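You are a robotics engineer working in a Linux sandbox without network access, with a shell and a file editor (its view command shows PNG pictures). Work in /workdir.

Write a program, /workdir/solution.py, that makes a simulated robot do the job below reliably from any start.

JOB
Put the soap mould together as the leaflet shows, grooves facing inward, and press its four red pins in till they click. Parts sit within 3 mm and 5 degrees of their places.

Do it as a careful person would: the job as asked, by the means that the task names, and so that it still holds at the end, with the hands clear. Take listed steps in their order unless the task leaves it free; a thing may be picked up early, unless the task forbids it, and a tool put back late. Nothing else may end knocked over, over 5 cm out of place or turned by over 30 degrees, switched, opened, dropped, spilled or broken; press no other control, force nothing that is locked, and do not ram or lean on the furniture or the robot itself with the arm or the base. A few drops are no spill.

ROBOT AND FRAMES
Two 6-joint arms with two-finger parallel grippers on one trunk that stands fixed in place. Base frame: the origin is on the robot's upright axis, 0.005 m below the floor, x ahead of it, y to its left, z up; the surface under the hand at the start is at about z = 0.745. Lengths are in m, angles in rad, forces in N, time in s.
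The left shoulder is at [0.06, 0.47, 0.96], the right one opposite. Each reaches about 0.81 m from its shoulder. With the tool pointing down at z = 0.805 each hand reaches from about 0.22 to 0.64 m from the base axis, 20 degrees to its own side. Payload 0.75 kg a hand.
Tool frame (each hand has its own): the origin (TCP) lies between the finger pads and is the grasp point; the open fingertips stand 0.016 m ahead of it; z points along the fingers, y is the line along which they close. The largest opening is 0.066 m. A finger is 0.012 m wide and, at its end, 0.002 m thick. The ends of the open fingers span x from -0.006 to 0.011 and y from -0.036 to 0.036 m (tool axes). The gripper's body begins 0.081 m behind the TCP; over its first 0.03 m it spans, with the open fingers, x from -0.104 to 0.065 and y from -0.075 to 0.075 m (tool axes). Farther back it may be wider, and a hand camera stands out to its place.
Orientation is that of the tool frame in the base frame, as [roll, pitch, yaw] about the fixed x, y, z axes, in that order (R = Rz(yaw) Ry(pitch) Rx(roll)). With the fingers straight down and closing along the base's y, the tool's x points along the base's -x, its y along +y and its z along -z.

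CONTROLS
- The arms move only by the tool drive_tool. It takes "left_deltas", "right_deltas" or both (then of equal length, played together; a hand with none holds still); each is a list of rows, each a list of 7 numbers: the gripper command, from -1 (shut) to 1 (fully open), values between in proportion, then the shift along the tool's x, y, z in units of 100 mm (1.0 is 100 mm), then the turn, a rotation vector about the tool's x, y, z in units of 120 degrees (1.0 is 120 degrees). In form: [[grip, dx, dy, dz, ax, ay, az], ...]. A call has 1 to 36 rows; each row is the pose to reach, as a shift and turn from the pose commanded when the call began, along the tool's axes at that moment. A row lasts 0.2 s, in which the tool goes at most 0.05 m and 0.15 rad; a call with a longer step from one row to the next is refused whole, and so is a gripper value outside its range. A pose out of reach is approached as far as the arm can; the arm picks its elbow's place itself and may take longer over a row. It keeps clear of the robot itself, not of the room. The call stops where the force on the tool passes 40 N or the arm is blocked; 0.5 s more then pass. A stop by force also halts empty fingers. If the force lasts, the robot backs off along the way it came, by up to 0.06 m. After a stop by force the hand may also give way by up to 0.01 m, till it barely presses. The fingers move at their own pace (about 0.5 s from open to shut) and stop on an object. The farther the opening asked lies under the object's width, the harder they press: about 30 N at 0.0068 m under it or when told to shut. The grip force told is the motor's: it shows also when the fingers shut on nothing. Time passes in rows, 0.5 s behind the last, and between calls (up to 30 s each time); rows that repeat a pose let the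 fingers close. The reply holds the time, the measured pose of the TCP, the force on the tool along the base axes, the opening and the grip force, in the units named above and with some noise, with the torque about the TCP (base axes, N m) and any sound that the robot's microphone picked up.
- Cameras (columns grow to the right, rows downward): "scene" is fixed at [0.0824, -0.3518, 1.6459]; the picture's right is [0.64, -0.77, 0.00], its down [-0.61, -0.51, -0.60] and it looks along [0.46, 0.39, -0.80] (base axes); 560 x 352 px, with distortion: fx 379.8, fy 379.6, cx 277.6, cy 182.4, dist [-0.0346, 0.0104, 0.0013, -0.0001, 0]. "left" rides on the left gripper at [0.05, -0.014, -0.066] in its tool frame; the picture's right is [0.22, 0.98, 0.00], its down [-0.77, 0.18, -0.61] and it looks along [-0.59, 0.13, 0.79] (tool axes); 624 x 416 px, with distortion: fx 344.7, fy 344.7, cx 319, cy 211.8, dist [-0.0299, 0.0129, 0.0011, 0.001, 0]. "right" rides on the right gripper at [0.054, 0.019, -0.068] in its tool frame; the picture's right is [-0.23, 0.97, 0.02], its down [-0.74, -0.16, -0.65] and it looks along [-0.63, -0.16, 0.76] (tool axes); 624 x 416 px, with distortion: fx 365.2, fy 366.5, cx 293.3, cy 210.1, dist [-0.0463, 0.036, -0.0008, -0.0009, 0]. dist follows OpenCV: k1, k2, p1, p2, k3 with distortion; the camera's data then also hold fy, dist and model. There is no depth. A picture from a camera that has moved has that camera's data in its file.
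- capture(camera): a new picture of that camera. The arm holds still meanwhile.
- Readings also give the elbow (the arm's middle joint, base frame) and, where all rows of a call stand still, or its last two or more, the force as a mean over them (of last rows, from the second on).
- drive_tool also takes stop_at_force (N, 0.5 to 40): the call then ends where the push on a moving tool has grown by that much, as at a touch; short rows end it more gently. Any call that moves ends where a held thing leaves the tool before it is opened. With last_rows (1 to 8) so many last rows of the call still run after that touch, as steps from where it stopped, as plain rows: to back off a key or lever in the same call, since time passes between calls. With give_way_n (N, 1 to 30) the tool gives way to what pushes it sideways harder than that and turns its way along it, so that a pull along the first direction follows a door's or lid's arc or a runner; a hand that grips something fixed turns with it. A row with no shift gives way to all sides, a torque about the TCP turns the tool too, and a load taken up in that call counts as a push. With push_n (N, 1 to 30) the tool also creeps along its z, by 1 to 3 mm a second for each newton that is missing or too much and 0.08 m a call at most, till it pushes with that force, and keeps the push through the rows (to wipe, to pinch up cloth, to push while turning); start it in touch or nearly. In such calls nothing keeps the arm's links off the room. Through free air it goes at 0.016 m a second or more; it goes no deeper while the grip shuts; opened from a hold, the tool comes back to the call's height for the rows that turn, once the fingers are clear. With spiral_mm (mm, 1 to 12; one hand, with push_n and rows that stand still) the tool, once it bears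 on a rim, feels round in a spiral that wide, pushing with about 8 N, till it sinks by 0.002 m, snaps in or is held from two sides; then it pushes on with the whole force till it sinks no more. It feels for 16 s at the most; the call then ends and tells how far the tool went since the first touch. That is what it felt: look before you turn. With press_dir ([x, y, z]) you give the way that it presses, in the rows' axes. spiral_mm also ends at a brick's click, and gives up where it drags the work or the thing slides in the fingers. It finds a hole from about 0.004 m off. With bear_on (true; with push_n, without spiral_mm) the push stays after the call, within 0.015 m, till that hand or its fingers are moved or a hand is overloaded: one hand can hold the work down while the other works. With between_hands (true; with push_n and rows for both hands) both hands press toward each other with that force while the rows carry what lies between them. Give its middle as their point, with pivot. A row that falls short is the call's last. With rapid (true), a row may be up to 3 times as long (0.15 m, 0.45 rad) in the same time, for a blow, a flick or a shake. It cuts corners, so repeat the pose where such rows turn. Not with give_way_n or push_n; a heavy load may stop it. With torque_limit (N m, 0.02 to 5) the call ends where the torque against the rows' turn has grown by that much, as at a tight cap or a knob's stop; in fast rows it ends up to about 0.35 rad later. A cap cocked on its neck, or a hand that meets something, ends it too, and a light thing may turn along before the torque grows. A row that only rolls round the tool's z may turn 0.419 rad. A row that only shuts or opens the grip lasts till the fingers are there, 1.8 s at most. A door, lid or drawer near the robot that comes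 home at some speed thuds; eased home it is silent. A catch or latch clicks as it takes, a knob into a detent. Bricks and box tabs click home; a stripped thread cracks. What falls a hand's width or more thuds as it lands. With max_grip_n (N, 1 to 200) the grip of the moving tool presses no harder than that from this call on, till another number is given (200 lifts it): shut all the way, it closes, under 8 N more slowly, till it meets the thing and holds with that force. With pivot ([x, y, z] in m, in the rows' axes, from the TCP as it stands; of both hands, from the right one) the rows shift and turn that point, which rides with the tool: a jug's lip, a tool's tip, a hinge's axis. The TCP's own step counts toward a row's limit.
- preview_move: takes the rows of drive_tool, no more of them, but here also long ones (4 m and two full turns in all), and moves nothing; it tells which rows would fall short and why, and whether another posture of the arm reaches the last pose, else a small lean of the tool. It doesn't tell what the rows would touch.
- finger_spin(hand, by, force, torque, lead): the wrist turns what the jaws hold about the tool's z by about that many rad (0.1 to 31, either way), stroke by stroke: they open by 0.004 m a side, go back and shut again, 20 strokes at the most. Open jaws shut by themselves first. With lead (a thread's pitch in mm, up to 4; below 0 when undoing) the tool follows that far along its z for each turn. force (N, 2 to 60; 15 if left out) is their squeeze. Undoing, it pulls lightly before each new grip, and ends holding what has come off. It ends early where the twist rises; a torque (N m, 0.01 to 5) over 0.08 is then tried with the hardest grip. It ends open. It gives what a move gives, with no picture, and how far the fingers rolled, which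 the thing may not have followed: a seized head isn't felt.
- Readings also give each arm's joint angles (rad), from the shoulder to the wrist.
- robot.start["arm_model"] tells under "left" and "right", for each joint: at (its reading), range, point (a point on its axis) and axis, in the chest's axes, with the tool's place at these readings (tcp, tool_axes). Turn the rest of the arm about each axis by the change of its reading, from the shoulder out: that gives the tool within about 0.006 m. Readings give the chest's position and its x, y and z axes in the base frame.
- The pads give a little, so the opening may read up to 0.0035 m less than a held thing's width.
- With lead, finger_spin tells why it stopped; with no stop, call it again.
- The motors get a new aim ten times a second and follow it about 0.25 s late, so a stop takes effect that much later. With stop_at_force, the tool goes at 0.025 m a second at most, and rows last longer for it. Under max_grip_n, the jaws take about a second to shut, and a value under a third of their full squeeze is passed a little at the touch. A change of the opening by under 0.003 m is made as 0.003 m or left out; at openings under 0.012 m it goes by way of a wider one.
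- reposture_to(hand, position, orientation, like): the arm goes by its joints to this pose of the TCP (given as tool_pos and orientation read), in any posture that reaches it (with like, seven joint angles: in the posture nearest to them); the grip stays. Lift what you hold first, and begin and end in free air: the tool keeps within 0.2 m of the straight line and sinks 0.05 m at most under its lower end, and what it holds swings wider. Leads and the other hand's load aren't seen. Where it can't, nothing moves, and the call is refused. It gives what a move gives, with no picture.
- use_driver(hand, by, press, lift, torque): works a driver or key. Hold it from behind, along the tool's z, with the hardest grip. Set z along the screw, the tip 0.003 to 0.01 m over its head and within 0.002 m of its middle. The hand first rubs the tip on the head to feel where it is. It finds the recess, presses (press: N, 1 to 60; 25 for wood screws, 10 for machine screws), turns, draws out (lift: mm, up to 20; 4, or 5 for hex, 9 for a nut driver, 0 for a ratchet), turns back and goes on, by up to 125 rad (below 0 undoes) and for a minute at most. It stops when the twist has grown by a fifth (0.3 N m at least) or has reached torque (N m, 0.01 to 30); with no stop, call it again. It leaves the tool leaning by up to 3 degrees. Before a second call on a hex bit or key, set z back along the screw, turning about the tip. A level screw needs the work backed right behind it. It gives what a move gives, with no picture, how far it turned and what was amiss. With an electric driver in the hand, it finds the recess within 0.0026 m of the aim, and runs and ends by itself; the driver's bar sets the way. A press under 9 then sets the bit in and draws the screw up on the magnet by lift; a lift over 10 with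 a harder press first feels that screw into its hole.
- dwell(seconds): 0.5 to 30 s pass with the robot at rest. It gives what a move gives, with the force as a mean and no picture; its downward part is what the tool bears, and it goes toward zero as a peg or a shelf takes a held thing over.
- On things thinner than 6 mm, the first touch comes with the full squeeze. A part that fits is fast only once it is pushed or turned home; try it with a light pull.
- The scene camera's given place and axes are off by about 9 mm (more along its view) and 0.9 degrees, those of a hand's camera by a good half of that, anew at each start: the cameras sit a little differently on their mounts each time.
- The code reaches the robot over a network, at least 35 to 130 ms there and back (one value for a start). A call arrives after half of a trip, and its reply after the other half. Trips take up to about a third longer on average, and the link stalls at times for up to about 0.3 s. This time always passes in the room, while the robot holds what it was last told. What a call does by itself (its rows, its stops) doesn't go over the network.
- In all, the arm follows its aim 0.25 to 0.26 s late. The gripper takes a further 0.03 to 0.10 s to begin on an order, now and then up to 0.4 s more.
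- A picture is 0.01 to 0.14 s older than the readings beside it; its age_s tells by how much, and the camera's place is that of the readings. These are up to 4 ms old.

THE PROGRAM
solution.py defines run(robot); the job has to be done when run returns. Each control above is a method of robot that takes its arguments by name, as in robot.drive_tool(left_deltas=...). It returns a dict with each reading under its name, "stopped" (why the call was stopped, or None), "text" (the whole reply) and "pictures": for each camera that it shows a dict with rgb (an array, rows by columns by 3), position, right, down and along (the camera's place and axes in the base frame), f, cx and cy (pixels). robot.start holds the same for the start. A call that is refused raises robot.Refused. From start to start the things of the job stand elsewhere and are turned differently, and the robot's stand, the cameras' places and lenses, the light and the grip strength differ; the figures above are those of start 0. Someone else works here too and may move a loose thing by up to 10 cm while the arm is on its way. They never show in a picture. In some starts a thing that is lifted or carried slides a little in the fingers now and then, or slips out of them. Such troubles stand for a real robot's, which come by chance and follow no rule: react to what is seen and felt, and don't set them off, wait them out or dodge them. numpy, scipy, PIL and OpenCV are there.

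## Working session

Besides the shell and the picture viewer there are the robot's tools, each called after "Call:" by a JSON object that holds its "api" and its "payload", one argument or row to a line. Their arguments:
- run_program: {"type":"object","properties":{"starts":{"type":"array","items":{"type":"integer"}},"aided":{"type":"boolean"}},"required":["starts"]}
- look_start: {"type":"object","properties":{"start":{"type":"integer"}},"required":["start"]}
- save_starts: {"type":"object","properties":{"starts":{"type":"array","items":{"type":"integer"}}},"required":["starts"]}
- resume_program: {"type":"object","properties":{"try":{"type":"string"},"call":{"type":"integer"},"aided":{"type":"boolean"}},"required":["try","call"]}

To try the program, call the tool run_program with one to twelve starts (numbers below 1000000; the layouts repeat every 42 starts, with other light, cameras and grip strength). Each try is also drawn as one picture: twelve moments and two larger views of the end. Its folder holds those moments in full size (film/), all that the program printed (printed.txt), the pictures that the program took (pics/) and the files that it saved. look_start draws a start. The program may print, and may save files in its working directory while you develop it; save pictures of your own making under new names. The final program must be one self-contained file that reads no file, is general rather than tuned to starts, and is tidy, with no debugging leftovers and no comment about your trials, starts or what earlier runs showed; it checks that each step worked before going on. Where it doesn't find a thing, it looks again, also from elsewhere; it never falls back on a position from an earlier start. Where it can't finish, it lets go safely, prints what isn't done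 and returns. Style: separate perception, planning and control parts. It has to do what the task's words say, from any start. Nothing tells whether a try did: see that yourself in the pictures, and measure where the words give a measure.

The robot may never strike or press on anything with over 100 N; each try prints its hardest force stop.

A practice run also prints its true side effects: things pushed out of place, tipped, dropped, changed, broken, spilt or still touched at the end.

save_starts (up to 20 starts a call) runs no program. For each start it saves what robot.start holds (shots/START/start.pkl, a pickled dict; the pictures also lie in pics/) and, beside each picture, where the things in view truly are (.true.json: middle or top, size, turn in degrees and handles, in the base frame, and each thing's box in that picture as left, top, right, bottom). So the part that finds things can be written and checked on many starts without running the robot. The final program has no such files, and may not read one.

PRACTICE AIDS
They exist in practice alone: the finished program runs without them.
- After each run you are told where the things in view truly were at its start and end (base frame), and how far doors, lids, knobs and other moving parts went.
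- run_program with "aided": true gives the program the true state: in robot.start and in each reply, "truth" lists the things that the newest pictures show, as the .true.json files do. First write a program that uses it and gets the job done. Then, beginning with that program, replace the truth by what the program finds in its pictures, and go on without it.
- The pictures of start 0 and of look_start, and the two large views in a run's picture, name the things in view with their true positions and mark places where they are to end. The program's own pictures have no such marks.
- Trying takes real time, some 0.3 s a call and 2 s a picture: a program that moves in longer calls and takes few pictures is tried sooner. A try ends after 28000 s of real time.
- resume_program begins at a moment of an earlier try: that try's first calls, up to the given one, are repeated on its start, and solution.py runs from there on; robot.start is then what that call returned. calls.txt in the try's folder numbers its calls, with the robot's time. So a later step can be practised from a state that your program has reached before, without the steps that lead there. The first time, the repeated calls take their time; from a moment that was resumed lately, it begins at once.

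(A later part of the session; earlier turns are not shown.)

View /workdir/tmp/a.png

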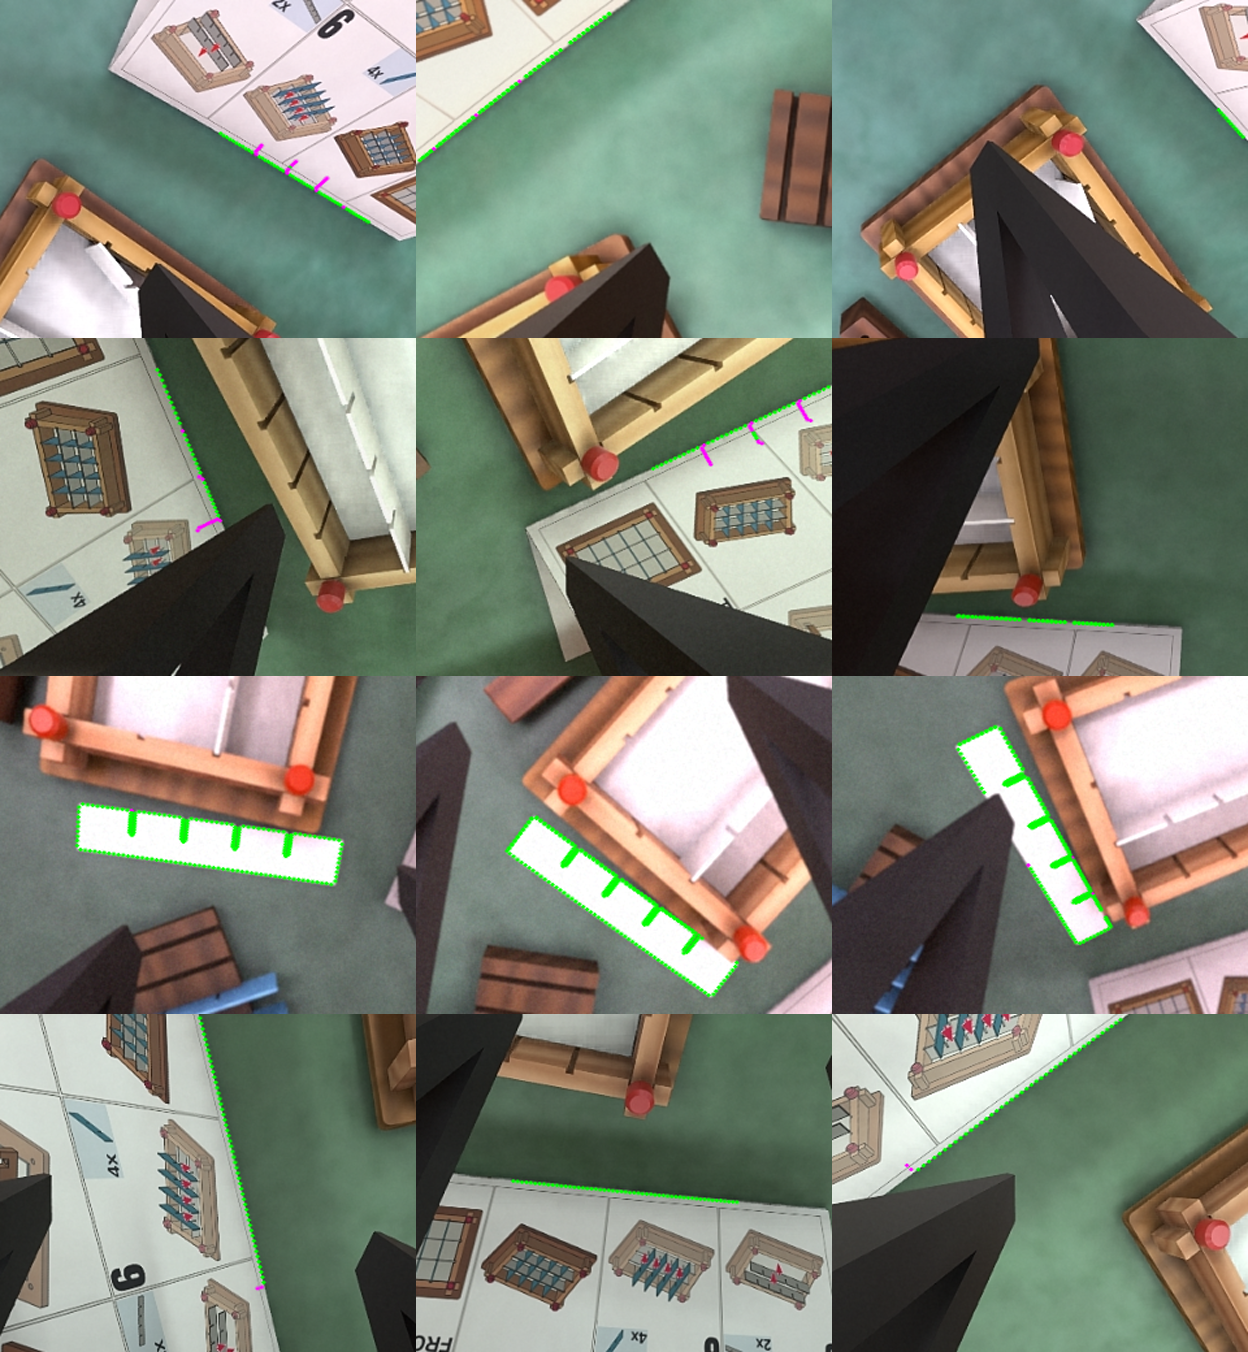

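```bash
cd /workdir && df -h . | tail -1 && wc -l src/*.py && cat src/a_*.py src/b_*.py src/c_*.py
```

```text
/dev/vda        252G   42G   40G  52% /
   113 src/a_geometry.py
   134 src/b_robot.py
   368 src/c_parts.py
   309 src/d_vision.py
   419 src/e_finding.py
   184 src/f_tracking.py
   178 src/g_planning.py
   530 src/h_routes.py
   230 src/i_driver.py
   433 src/j_skills.py
   194 src/k_job.py
  3092 total
"""Assembles the soap mould: long walls, short walls, pins, long dividers, short dividers.

Both arms are first calibrated on pictures of the mould's base. One hand then carries each part,
by way of the table or of the other hand where reach demands it, while the free hand's camera
watches it into its place.

Sections: geometry, models, perception, planning, control, and the job itself.
"""
import itertools
from contextlib import suppress
from dataclasses import dataclass

import cv2
import numpy as np
from scipy.optimize import least_squares, linear_sum_assignment
from scipy.spatial.transform import Rotation

MM = 1e-3
DEG = np.pi / 180
SIDES = ("left", "right")


class Setback(Exception):
    """A step did not work out; the caller may look again and retry."""


# ==================================================================================================
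# Geometry: poses are 4 x 4 matrices; a twist is a shift and a rotation vector along the base axes
# ==================================================================================================

def frame(rotation=np.eye(3), position=(0, 0, 0)):
    rotation, position = np.asarray(rotation), np.asarray(position)
    pose = np.zeros(np.broadcast_shapes(rotation.shape[:-2], position.shape[:-1]) + (4, 4))
    pose[..., :3, :3], pose[..., :3, 3], pose[..., 3, 3] = rotation, position, 1
    return pose


def shift(x=0.0, y=0.0, z=0.0):
    return frame(position=np.stack(np.broadcast_arrays(x, y, z), -1))


def turn(axis, angle):
    i, j = {"x": (1, 2), "y": (2, 0), "z": (0, 1)}[axis]
    pose = np.zeros(np.shape(angle) + (4, 4)) + np.eye(4)
    pose[..., i, i] = pose[..., j, j] = np.cos(angle)
    pose[..., j, i], pose[..., i, j] = np.sin(angle), -np.sin(angle)
    return pose


def inverse(pose):
    back = np.swapaxes(pose[..., :3, :3], -1, -2)
    return frame(back, -(back @ pose[..., :3, 3:])[..., 0])


def apply(pose, points):
    """Points (n x 3, or a single one) carried by a pose or by each of a stack of poses."""
    points = np.asarray(points, float)
    if points.ndim == 1:
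        return pose[..., :3, :3] @ points + pose[..., :3, 3]
    return points @ np.swapaxes(pose[..., :3, :3], -1, -2) + pose[..., None, :3, 3]


def nudge(pose, twist):
    """The pose shifted, and turned about its own origin, by a twist."""
    twist = np.asarray(twist, float)
    spin = Rotation.from_rotvec(twist[..., 3:]).as_matrix()
    return frame(spin @ pose[..., :3, :3], pose[..., :3, 3] + twist[..., :3])


def offset(pose, origin):
    """The twist that nudges origin to pose."""
    spin = Rotation.from_matrix(pose[..., :3, :3] @ np.swapaxes(origin[..., :3, :3], -1, -2))
    return np.concatenate([pose[..., :3, 3] - origin[..., :3, 3], spin.as_rotvec()], -1)


def length(vectors):
    return np.linalg.norm(vectors, axis=-1)


def unit(vectors):
    return vectors / (length(vectors)[..., None] + 1e-12)


def grid(*axes):
    """All combinations of the given values, one to a row."""
    return np.stack(np.meshgrid(*axes, indexing="ij"), -1).reshape(-1, len(axes))


def span(reach, step):
    """Evenly spaced values from -reach to reach, with 0 among them."""
    count = int(round(reach / step))
    return np.arange(-count, count + 1) * step


def yaw_of(pose):
    return np.arctan2(pose[..., 1, 0], pose[..., 0, 0])


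def box_distance(points, low, high):
    """Signed distance of points from an axis-aligned box."""
    beyond = np.maximum(low - points, points - high)
    x, y, z = beyond[..., 0], beyond[..., 1], beyond[..., 2]
    outside = np.sqrt(np.maximum(x, 0) ** 2 + np.maximum(y, 0) ** 2 + np.maximum(z, 0) ** 2)
    return outside + np.minimum(np.maximum(np.maximum(x, y), z), 0)


def box_entry(origin, rays, low, high):
    """How far rays go till they enter an axis-aligned box (inf if never), and the same per axis."""
    a, b = (low - origin) / rays, (high - origin) / rays
    near, far = np.minimum(a, b), np.maximum(a, b)
    enter = np.maximum(np.maximum(near[..., 0], near[..., 1]), near[..., 2])
    leave = np.minimum(np.minimum(far[..., 0], far[..., 1]), far[..., 2])
    return np.where((enter < leave) & (leave > 0), enter, np.inf), near
# ==================================================================================================
# Models: the arms and hands
# ==================================================================================================

SHOULDER = {"left": (0.06, 0.47, 0.96), "right": (0.06, -0.47, 0.96)}
UPPER_ARM, ELBOW_CRANK, FOREARM, WRIST_TO_TCP = 0.30585, 0.19595, 0.3, 0.1998
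JOINT_LOW = np.array([-1.9, -1.0, 0.48, -2.4, 0.28, -2.97])  # well off the ends and singularities
JOINT_HIGH = np.array([1.9, 1.2, 2.6, 2.4, 2.12, 2.97])
REST = np.array([0, -0.4, 2.15, 0, 1.3, 0])  # a posture out of the way
PLATFORM = np.array([[-1, -1, 0], [0.175, 1, 0.82]])  # kept free round the robot's body
POST_RADIUS = 0.08  # likewise round the post under each shoulder
FINGERTIP = 0.016  # ahead of the TCP
FULL_OPENING, EMPTY_OPENING = 0.066, 0.0009

# Expected size of the errors that calibration finds: joint zeros, shoulder mount, camera mount.
ERROR_SPREAD = np.array([0.012] * 3 + [0.035] * 3 + [0.005, 0.005, 0.002, 0.004, 0.004]
                        + [0.005] * 3 + [0.005] * 3)

# Cross-sections of a finger: z, half width, inner face, outer face (from the edge of the opening).
FINGER = np.array([[16, 6, 0, 2.2], [0, 12, 1.2, 7.5], [-20, 20, 2.8, 14], [-42, 29, 4.5, 21],
                   [-55, 28, 5.5, 25], [-62, 20, 5.5, 25], [-73, 20, 5.5, 25]]) * MM
FINGER_BALLS = np.array([[0, 2, 10, 8], [0, 4, -1, 12], [0, 7, -15, 17], [-10, 11, -34, 18],
                         [10, 11, -34, 18], [0, 14, -58, 26]]) * MM
# Balls (x, y, z, radius) round the gripper's rail, its motor, the wrist and the spare camera.
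HAND_BALLS = np.array(
    [[x, y, -85, 19] for x in (-14, 12) for y in (-62, -37, -12, 12, 37, 62)]
    + [[-14, 0, -116, 32], [0, 0, -155, 42], [0, 0, -200, 40], [-55, 0, -125, 18]]
    + [[x, y, z, 17] for x, z in ((-103, -112), (-82, -121)) for y in (-11, 11)]) * MM


def link_frames(joints):
    """The frames of the six joints and of the TCP, from the shoulder."""
    q = np.moveaxis(np.asarray(joints), -1, 0)
    steps = (turn("z", q[0]), turn("y", q[1] + ELBOW_CRANK),
             shift(z=UPPER_ARM) @ turn("y", q[2] - ELBOW_CRANK), shift(z=FOREARM) @ turn("z", q[3]),
             turn("y", q[4]), turn("z", q[5]), shift(z=WRIST_TO_TCP))
    return list(itertools.accumulate(steps, np.matmul))


def solve_joints(tcp):
    """Elbow-up joint angles for TCP poses from the shoulder; the arm is straight where too short."""
    wrist = tcp[..., :3, 3] - WRIST_TO_TCP * tcp[..., :3, 2]
    x, y, z = np.moveaxis(wrist, -1, 0)
    cosine = (x * x + y * y + z * z - UPPER_ARM ** 2 - FOREARM ** 2) / (2 * UPPER_ARM * FOREARM)
    waist, bend = np.arctan2(y, x), np.arccos(np.clip(cosine, -1, 1))
    lean = (np.arctan2(np.hypot(x, y), z)
            - np.arctan2(FOREARM * np.sin(bend), UPPER_ARM + FOREARM * np.cos(bend)))
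    rest = turn("y", -lean - bend) @ turn("z", -waist) @ tcp
    return np.stack([waist, lean - ELBOW_CRANK, bend + ELBOW_CRANK,
                     np.arctan2(rest[..., 1, 2], rest[..., 0, 2]),
                     np.arccos(np.clip(rest[..., 2, 2], -1, 1)),
                     np.arctan2(rest[..., 2, 1], -rest[..., 2, 0])], -1)


def joint_margin(joints):
    """How far the tightest joint lies inside its working range."""
    return np.minimum(joints - JOINT_LOW, JOINT_HIGH - joints).min(-1)


def finger_points(opening, heights):
    """Points on the edges of the two fingers (2 x n x 3) at these heights along the tool's z."""
    half, inner, outer = (np.interp(-heights, -FINGER[:, 0], FINGER[:, k]) for k in (1, 2, 3))
    points = np.concatenate([np.c_[x, y + opening / 2, heights]
                             for x in (-half, half) for y in (inner, outer)])
    return np.array([points, points * [1, -1, 1]])


class Arm:
    """What is known of one arm: its calibration and its present posture."""

    def __init__(self, side, eye, picture):
        self.side, self.nominal_eye = side, eye
        self.picture = picture  # any one from its camera, for the lens's data
        self.tint = 0.0  # how much redder than usual the mat looks in that camera
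        self.joints = np.zeros(6)
        self.opening = FULL_OPENING
        self.load, self.hold = None, np.eye(4)  # the part in the hand, and its pose from the TCP
        self.failures = 0  # setbacks with the present grasp
        self.set_errors(np.zeros(len(ERROR_SPREAD)))

    @property
    def rest(self):
        """The posture out of the way, turned a little inward."""
        return REST - [0.15 * np.sign(SHOULDER[self.side][1]), 0, 0, 0, 0, 0]

    def set_errors(self, errors):
        self.errors = errors
        self.mount = nudge(shift(*SHOULDER[self.side]), np.r_[errors[6:11], 0])
        self.eye = nudge(self.nominal_eye, errors[11:])

    def tool(self, joints=None):
        """Where the TCP truly is at these joint readings."""
        joints = self.joints if joints is None else joints
        return self.mount @ link_frames(joints + self.errors[:6])[-1]

    def reported(self, joints):
        """Where the robot itself takes the TCP to be."""
        return shift(*SHOULDER[self.side]) @ link_frames(joints)[-1]

    def camera(self, joints=None):
        return self.tool(joints) @ self.eye

    def solve(self, tool):
        return solve_joints(inverse(self.mount) @ tool) - self.errors[:6]

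    def jacobian(self, point):
        """The twist (6 x 6, about a point) that each joint gives in the present posture."""
        links = self.mount @ np.array(link_frames(self.joints + self.errors[:6])[:6])
        axes = links[range(6), :3, [2, 1, 1, 2, 1, 2]]
        return np.c_[np.cross(axes, point - links[:, :3, 3]), axes].T

    def hand_balls(self, opening):
        """Balls (x, y, z, radius) round the hand, in the tool's frame; the fingers' come first."""
        fingers = FINGER_BALLS + [0, opening / 2, 0, 0]
        camera = np.r_[apply(self.eye, [0, 0, -0.012]), 0.016]
        return np.vstack([fingers, fingers * [1, -1, 1, 1], camera, HAND_BALLS])

    def clears(self, part, grasps):
        """For which grasps, given in the part's frame, the hand's body stays off the part."""
        body = self.hand_balls(0)[2 * len(FINGER_BALLS):]
        return (part.distance(apply(part.pose @ grasps, body[:, :3])) - body[:, 3]).min(1) > 0.004

    def balls(self, joints=None, opening=None, loaded=False):
        """Centres and radii of coarse balls round the whole arm, in one posture or in many."""
        joints = self.joints if joints is None else joints
        hand = self.hand_balls(self.opening if opening is None else opening)
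        if loaded and self.load:
            load = self.load.balls()
            hand = np.r_[hand, np.c_[apply(self.hold, load[:, :3]), load[:, 3]]]
        links = link_frames(joints + self.errors[:6])
        forearm = np.outer(np.linspace(0, 0.85 * FOREARM, 7), [0, 0, 1])
        centres = np.concatenate([apply(self.mount @ links[-1], hand[:, :3]),
                                  apply(self.mount @ links[2], forearm)], -2)
        return centres, np.r_[hand[:, 3], [0.045] * len(forearm)]
# ==================================================================================================
# Models: the kit. Measures are in mm; all of them scale together by a factor that is measured.
# A flat part has x along it, z up and its origin under its middle; a wall's grooves face +y.
# A pin has its origin at its point and z toward its head.
# ==================================================================================================

BOARD, LINER = (287.4, 222.3, 16.75), (212.0, 148.6, 3.9)
CORNER_X, CORNER_Y = 114.0, 82.3  # the pins' holes
WALL_THICKNESS, WALL_HEIGHT = 15.3, 41.8
NOTCH_WIDTH, NOTCH_DEPTH = 17.15, 21.5
NOTCH_PLAY, LINER_PLAY = 0.9, 0.35  # from its place, how far a wall may shift in a notch or to the liner
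GROOVE_WIDTH, GROOVE_DEPTH = 4.4, 3.83
LONG_GROOVES, SHORT_GROOVES = (-64.5, -21.5, 21.5, 64.5), (-25.4, 25.4)
DIVIDER_THICKNESS, DIVIDER_HEIGHT, SLOT_WIDTH, SLOT_DEPTH = 3.0, 36.9, 3.6, 19.3
PIN_LENGTH, PIN_RADIUS, HEAD_LENGTH, HEAD_RADIUS = 70.0, 3.55, 18.3, 9.55
RIM, LAP, SHAFT = BOARD[2] + WALL_HEIGHT, WALL_HEIGHT - NOTCH_DEPTH, PIN_LENGTH - HEAD_LENGTH
PIN_SLOPE = (HEAD_RADIUS - PIN_RADIUS) / SHAFT  # of a pin that lies flat
PIN_RIMS = ((1.8, 0.0, "steel", -90, -20),  # radius, z, material, how the faces below and above it slope
            (9.2, 52.0, "red", -90, 0), (9.55, 67.0, "red", 0, 45), (6.6, 70.0, "red", 45, 90))
BLOCK, HOLDER = (172.3, 34.3, 32.0), (176.3, 95.6, 18.6)
HOLDER_FLOOR = 8.8
LEAFLET, LEAFLET_LEAN = (460.0, 30.0, 350.0), 33 * DEG  # generous: it is only to be kept clear of

# The colours by which edges are told; the block is darker, but shows against its own shadow.
COLOURS = {"mat": (95, 140, 105), "wall": (230, 170, 105), "board": (185, 128, 90),
           "white": (235, 235, 232), "blue": (95, 160, 215), "red": (220, 50, 60),
           "steel": (190, 185, 180), "block": (235, 175, 135), "holder": (80, 60, 52),
           "hole": (45, 30, 20)}
MATERIAL = {name: index for index, name in enumerate(COLOURS)}
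UNPAINTED = -1


def edge_samples(points, tangents, weight, paint=UNPAINTED):
    """Rows of point, tangent, weight, and the material that is known to lie on the left."""
    rows = np.empty((len(points), 8))
    rows[:, :3], rows[:, 3:6], rows[:, 6], rows[:, 7] = points * MM, tangents, weight, paint
    return rows


def circle(count):
    """Radial and tangential unit vectors round the z axis."""
    spokes = turn("z", np.arange(count) * 2 * np.pi / count)
    return spokes[:, :3, 0], spokes[:, :3, 1]


class Shape:
    """A rigid shape: boxes that fill it, and sample points on its edges."""
    softness = 0.0  # how blurred its edges look

    def __init__(self):
        self.boxes = np.empty((0, 2, 3))
        self.materials = np.empty(0, int)
        self.samples = np.empty((0, 8))

    @property
    def material(self):
        return list(COLOURS)[self.materials[0]]

    def outline(self, eye):
        """The edge samples that may show from this point of view."""
        return self.samples

    def add_box(self, low, high, material):
        self.boxes = np.concatenate([self.boxes, np.array([[low, high]]) * MM])
        self.materials = np.append(self.materials, MATERIAL[material])
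        self.low, self.high = self.boxes[:, 0].min(0), self.boxes[:, 1].max(0)

    def add_edge(self, start, end, weight, trim):
        size, along = length(end - start), unit(end - start)
< truncated lines 331-333 >
... + (np.arange(count) + 0.5) / count * (size - 2 * trim)
        self.samples = np.r_[self.samples, edge_samples(start + np.outer(places, along), along, weight)]

    def add_holes(self, centres, radius):
        radial, tangent = circle(14)
        rims = [edge_samples(c + radius * radial, tangent, 1.5, MATERIAL["hole"]) for c in centres]
        self.samples = np.vstack([self.samples, *rims])
        return self

    def add_solid(self, size, material, cuts=(), floor=0.0, trim=1.0, top=1.0, foot=0.3, upright=1.0):
        """A block less some box-shaped cuts; top, foot and upright weigh its kinds of edges."""
        low = np.array([-size[0] / 2, -size[1] / 2, floor])
        bounds = np.clip(np.reshape([(low, low + size), *cuts], (-1, 3)), low, low + size)
        planes = [np.unique(column) for column in bounds.T]
        middles = np.stack(np.meshgrid(*[(p[1:] + p[:-1]) / 2 for p in planes], indexing="ij"), -1)
        filled = np.ones(middles.shape[:3], bool)
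        for cut_low, cut_high in cuts:
            filled &= ~((middles > cut_low) & (middles < cut_high)).all(-1)
        for i, layer in enumerate(filled):
            j, k = np.nonzero(layer)
            self.add_box((planes[0][i], planes[1][j.min()], planes[2][k.min()]),
                         (planes[0][i + 1], planes[1][j.max() + 1], planes[2][k.max() + 1]), material)
        for axis in range(3):
            cells = np.moveaxis(np.pad(filled, 1), axis, 2).astype(int)
            convex = cells[1:, 1:] + cells[:-1, 1:] + cells[1:, :-1] + cells[:-1, :-1] == 1
            ends = np.argwhere(np.diff(convex, axis=2))
            ends = np.insert(ends[:, :2], axis, ends[:, 2], axis=1)
            for start, end in np.stack([planes[k][ends[:, k]] for k in range(3)], -1).reshape(-1, 2, 3):
                weight = upright if axis == 2 else foot if start[2] == floor else top
                if weight:
                    self.add_edge(start, end, weight, trim)
        return self


class PinShape(Shape):
    """A round pin, whose outline depends on the point of view."""
    softness = 0.8 * MM

    def __init__(self):
        super().__init__()
        neck, head = PIN_LENGTH - HEAD_LENGTH, 0.95 * HEAD_RADIUS
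        self.add_box((-PIN_RADIUS, -PIN_RADIUS, 0), (PIN_RADIUS, PIN_RADIUS, neck), "steel")
        self.add_box((-head, -head, neck), (head, head, PIN_LENGTH), "red")

    def outline(self, eye):
        eye, neck, up = eye / MM, PIN_LENGTH - HEAD_LENGTH, np.array([0, 0, 1.0])
        facing, rows = unit(eye * [1, 1, 0]), []
        for sign in (-1, 1):
            aside = sign * np.cross(up, facing)
            shaft = PIN_RADIUS * aside + np.outer(np.arange(6, neck - 1, 1.5), up)
            to_head, rays = (neck + HEAD_LENGTH / 2) * up - shaft, unit(eye - shaft)
            clear = length(np.cross(to_head, rays)) > 1.3 * HEAD_RADIUS
            rows.append(edge_samples(shaft[clear], sign * up, 0.5, MATERIAL["steel"]))
            flank = HEAD_RADIUS * aside + np.outer(np.arange(neck + 2, PIN_LENGTH - 3.5, 1.2), up)
            rows.append(edge_samples(flank, sign * up, 1.0, MATERIAL["red"]))
        for radius, height, material, *slopes in PIN_RIMS:
            radial, tangent = circle(int(8 + 3.4 * radius))
            rim = radius * radial + height * up
            lower, upper = (((np.cos(slope) * radial + np.sin(slope) * up) * (eye - rim)).sum(1) > 0
                            for slope in np.radians(slopes))
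            shows = (lower != upper) & ((height > neck + 2) | (radial @ facing > -0.9))
            way = np.where(upper, 1, -1)[shows, None]
            rows.append(edge_samples(rim[shows], way * tangent[shows], 1.0, MATERIAL[material]))
        return np.vstack(rows)


def wall_shape(size, corner, grooves, notch_up):
    cuts = [((x - GROOVE_WIDTH / 2, WALL_THICKNESS / 2 - GROOVE_DEPTH, -1),
             (x + GROOVE_WIDTH / 2, 99, 99)) for x in grooves]
    bottom, top = (WALL_HEIGHT - NOTCH_DEPTH, 99) if notch_up else (-1, NOTCH_DEPTH)
    cuts += [((x - NOTCH_WIDTH / 2, -99, bottom), (x + NOTCH_WIDTH / 2, 99, top))
             for x in (-corner, corner)]
    shape = Shape().add_solid((size, WALL_THICKNESS, WALL_HEIGHT), "wall", cuts)
    return shape.add_holes(grid((-corner, corner), [0], [bottom if notch_up else WALL_HEIGHT]), 4.3)


def divider_shape(size, material, slots, slots_up):
    bottom, top = (DIVIDER_HEIGHT - SLOT_DEPTH, 99) if slots_up else (-1, SLOT_DEPTH)
    cuts = [((x - SLOT_WIDTH / 2, -99, bottom), (x + SLOT_WIDTH / 2, 99, top)) for x in slots]
    return Shape().add_solid((size, DIVIDER_THICKNESS, DIVIDER_HEIGHT), material, cuts)


SHAPES = {
    "base": Shape().add_solid(BOARD, "board", trim=8, top=0.6, foot=0.25, upright=0)
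                   .add_solid(LINER, "white", floor=BOARD[2], trim=3, foot=0, upright=0)
                   .add_holes(grid((-CORNER_X, CORNER_X), (-CORNER_Y, CORNER_Y), [BOARD[2]]), 4.0),
    "long wall": wall_shape(270.0, CORNER_X, LONG_GROOVES, True),
    "short wall": wall_shape(206.5, CORNER_Y, SHORT_GROOVES, False),
    "long divider": divider_shape(218.2, "white", LONG_GROOVES, True),
    "short divider": divider_shape(154.9, "blue", SHORT_GROOVES, False),
    "pin": PinShape(),
    "block": Shape().add_solid(BLOCK, "block", trim=4, foot=0.6, upright=0.8)
                    .add_holes(grid(LONG_GROOVES, [0], [BLOCK[2]]), 4.15),
    "holder": Shape().add_solid(HOLDER, "holder", trim=4, top=0.5, foot=0.15, upright=0),
    "leaflet": Shape().add_solid(LEAFLET, "white", top=0, foot=0, upright=0),
}


def seat(x, y, z, degrees=0):
    return shift(x * MM, y * MM, z * MM) @ turn("z", degrees * DEG)


# Where the parts belong on the base, in the leaflet's order. The base's +y points away from the robot.
SEATS = {
    "long wall": [seat(0, CORNER_Y, BOARD[2], 180), seat(0, -CORNER_Y, BOARD[2])],
    "short wall": [seat(CORNER_X, 0, BOARD[2], 90), seat(-CORNER_X, 0, BOARD[2], -90)],
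    "pin": [seat(x, y, RIM - SHAFT) for y in (CORNER_Y, -CORNER_Y) for x in (-CORNER_X, CORNER_X)],
    "long divider": [seat(0, y, RIM - DIVIDER_HEIGHT) for y in SHORT_GROOVES[::-1]],
    "short divider": [seat(x, 0, RIM - DIVIDER_HEIGHT, 90) for x in LONG_GROOVES],
}
# The heights over its seat at which each kind has to slip into, or past, the parts of another kind.
GATES = {
    "long wall": ((LINER[2], "base"),),
    "short wall": ((WALL_HEIGHT, "long wall"), (LAP, "long wall"), (LINER[2], "base")),
    "pin": ((SHAFT, "short wall"),),
    "long divider": ((DIVIDER_HEIGHT, "short wall"),),
    "short divider": ((DIVIDER_HEIGHT, "long wall"), (DIVIDER_HEIGHT - SLOT_DEPTH, "long divider")),
}


class Part:
    """One thing on the table, where it is believed to be."""

    def __init__(self, kind, pose, scale, seat=None, askew=False):
        self.kind, self.pose, self.scale = kind, pose, scale
        self.askew = askew  # whether it may be leaning on something
        self.seat = seat  # its index in SEATS once it is in the mould
        self.checked = False  # whether it has been seen to sit there properly
        self.quality = 1.0  # of the fit by which it was found
        self.pushes = 0  # that it has had to make it drop home

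    @property
    def shape(self):
        return SHAPES[self.kind]

    @property
    def size(self):
        return (self.shape.high - self.shape.low) * self.scale

    @property
    def middle(self):
        return apply(self.pose, [0, 0, self.size[2] / 2])

    @property
    def top(self):
        return apply(self.pose, [0, 0, self.size[2]])

    @property
    def corners(self):
        return apply(self.pose, grid(*zip(self.shape.low, self.shape.high)) * self.scale)

    @property
    def marks(self):
        """The points, in its own frame, by which its place is judged: the leading ones, then its top."""
        x, _, z = self.size
        ends = [[0, 0, 0]] if self.kind == "pin" else [[-x / 2, 0, 0], [x / 2, 0, 0]]
        return np.array(ends + [[0, 0, z]])

    def balls(self):
        """Balls (x, y, z, radius) that roughly fill the part, in its own frame."""
        x, y, z = self.size
        if self.kind == "pin":
            shaft = [[0, 0, h, PIN_RADIUS] for h in range(3, 52, 8)]
            head = [0, 0, PIN_LENGTH - HEAD_LENGTH / 2, HEAD_RADIUS]
            return np.array(shaft + [head]) * MM * self.scale
        radius = min(y, z) / 2
        rows = [np.linspace(radius, side - radius, int((side - 2 * radius) / 0.014 + 1.9))
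                for side in (x, y, z)]
        return grid(*rows, [radius]) - [x / 2, y / 2, 0, 0]

    def gap_to(self, other):
        balls = self.balls()
        return (other.distance(apply(self.pose, balls[:, :3])) - balls[:, 3]).min()

    def distance(self, points):
        """Signed distance of points from the part, leaving out its notches and grooves."""
        local = apply(inverse(self.pose), points) / self.scale
        shape = self.shape
        boxes = shape.boxes if len(shape.boxes) <= 2 else [(shape.low, shape.high)]
        return np.minimum.reduce([box_distance(local, *box) for box in boxes]) * self.scale


class Bench:
    """The robot's arms, the table and the things on it."""

    def __init__(self, arms, table):
        self.arms, self.table = arms, table
        self.base, self.parts = None, []
        self.homes = {}  # the base and the block as they stood before they were moved
        self.outline = np.empty((0, 2))  # of the table's top
        self.fence = np.array([0.2, -0.98, 0]), 0.62  # a wary guess at the room's wall, till it is seen
        self.setbacks, self.dice = 0, np.random.default_rng(0)

    def other(self, arm):
        return self.arms[arm is self.arms[0]]

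    @property
    def mould(self):
        return [self.base] + [part for part in self.parts if part.seat is not None]

    @property
    def resting(self):
        return [part for part in self.parts if all(part is not arm.load for arm in self.arms)]

    @property
    def loose(self):
        return [part for part in self.resting if part.seat is None and part.kind not in ("base", "leaflet")]

    @property
    def strays(self):
        """The loose parts that lie on the base, in the way."""
        reach = np.array(BOARD[:2]) / 2 * MM * self.base.scale
        return [part for part in self.loose if part.kind in SEATS and
                (np.abs(apply(inverse(self.base.pose) @ part.pose, part.balls()[:, :3])[:, :2]) < reach).all(1).any()]

    @property
    def open_seats(self):
        taken = [(part.kind, part.seat) for part in self.parts if part.checked]
        return [(kind, k) for kind in SEATS for k in range(len(SEATS[kind])) if (kind, k) not in taken]

    @property
    def due_seats(self):
        """The open seats whose turn it is."""
        return [seat for seat in self.open_seats if seat[0] == self.open_seats[0][0]]

    def whim(self, count):
        """Random costs, growing with the setbacks in a row, so that a plan that failed isn't repeated."""
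        return self.setbacks * self.dice.random(count)

    def inset(self, point):
        """How far a point lies inside the table's outline."""
        return cv2.pointPolygonTest(self.outline, (float(point[0]), float(point[1])), True)

    def seat_pose(self, kind, index):
        local = SEATS[kind][index]
        return self.base.pose @ frame(local[:3, :3], local[:3, 3] * self.base.scale)

    def misses(self, part):
        """How far a seated part's marks are off their places, along the seat's axes."""
        return apply(inverse(self.seat_pose(part.kind, part.seat)) @ part.pose, part.marks) - part.marks

    def sits(self, part):
        """Whether a seated part is near enough its place; all but bare long walls are held in it if down."""
        bare = part.kind == "long wall" and self.is_free(part)
        limits = (5, 5, 2.4) if not bare else (2.2, 3.6, 2.4) if part.checked else (1.6, 2.6, 2.4)
        misses = self.misses(part) / MM
        return (np.c_[np.abs(misses[:, :2]), misses[:, 2]] < limits).all()

    def is_free(self, part):
        """Whether a seated part could be taken out again."""
        covered = any(mate == part.kind for other in self.mould[1:] for _, mate in GATES[other.kind])
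        return not covered and part.kind != "pin"

    def judge(self, part):
        """Counts a part that has been measured in its seat as done, as yet to be pushed, or as loose."""
        note("PLACED", part.kind, part.seat, self.sits(part), self.misses(part) / MM)  #DBG
        if part.kind == "pin":
            *aside, height = self.misses(part)[0] / MM
            stays = length(aside) < 5
            part.checked = stays and height < (2.5 if part.checked else 1.0)
        else:
            part.checked = self.sits(part) or not self.is_free(part)
            lodged = (np.abs(self.misses(part)) < np.array([14, 6, LAP + 7]) * MM).all()
            stays = part.checked or lodged and part.kind == "short wall"
        part.seat = part.seat if stays else None

    def crossings(self, kind, index, gate):
        """Where a seat meets the parts at one of its gates: the points as they should be and as they are."""
        seat, (height, mate_kind), pairs = self.seat_pose(kind, index), gate, []
        if mate_kind == "base":
            reach = np.abs(SEATS[kind][index][:3, 0]) @ LINER / 2
            return np.array([apply(seat, grid((-reach, reach), [0], [height]) * MM * self.base.scale)] * 2)
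        for mate in self.mould[1:]:
            home = self.seat_pose(mate.kind, mate.seat)
            along, across, up = apply(inverse(home) @ seat, [0, 0, height * MM * mate.scale])
            if mate.kind == mate_kind and (kind != "pin" or abs(across) < 0.01):
                pairs.append([apply(pose, [along, 0, up]) for pose in (home, mate.pose)])
        return np.swapaxes(pairs, 0, 1)

    def berth(self, kind, index, gate):
        """A seat's pose, moved with the parts that it meets at one of its gates."""
        points = self.crossings(kind, index, gate)[..., :2]
        (proper, actual), lines = points.mean(1), (points[:, -1] - points[:, 0]) @ [1, 1j]
        motion = shift(*actual) @ turn("z", np.angle(lines[1] * lines[0].conj())) @ shift(*-proper)
        return motion @ self.seat_pose(kind, index)

    def clearance(self, centres, radii, ignore=(), table=True):
        """How far each set of balls stays from the furniture and the resting things."""
        gaps = np.minimum(centres[..., 2] - self.table if table else 1.0, box_distance(centres, *PLATFORM))
        gaps = np.minimum(gaps, self.fence[1] - centres @ self.fence[0])
        for part in self.resting:
            if part not in ignore:
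                low, high = part.corners.min(0) - 0.08, part.corners.max(0) + 0.08
                near = (centres[..., 2] < high[2]) & (centres[..., 0] > low[0])
                near &= (centres[..., 1] > low[1]) & (centres[..., 1] < high[1])
                gaps[near] = np.minimum(gaps[near], part.distance(centres[near]))
        return (gaps - radii).min(-1)
```

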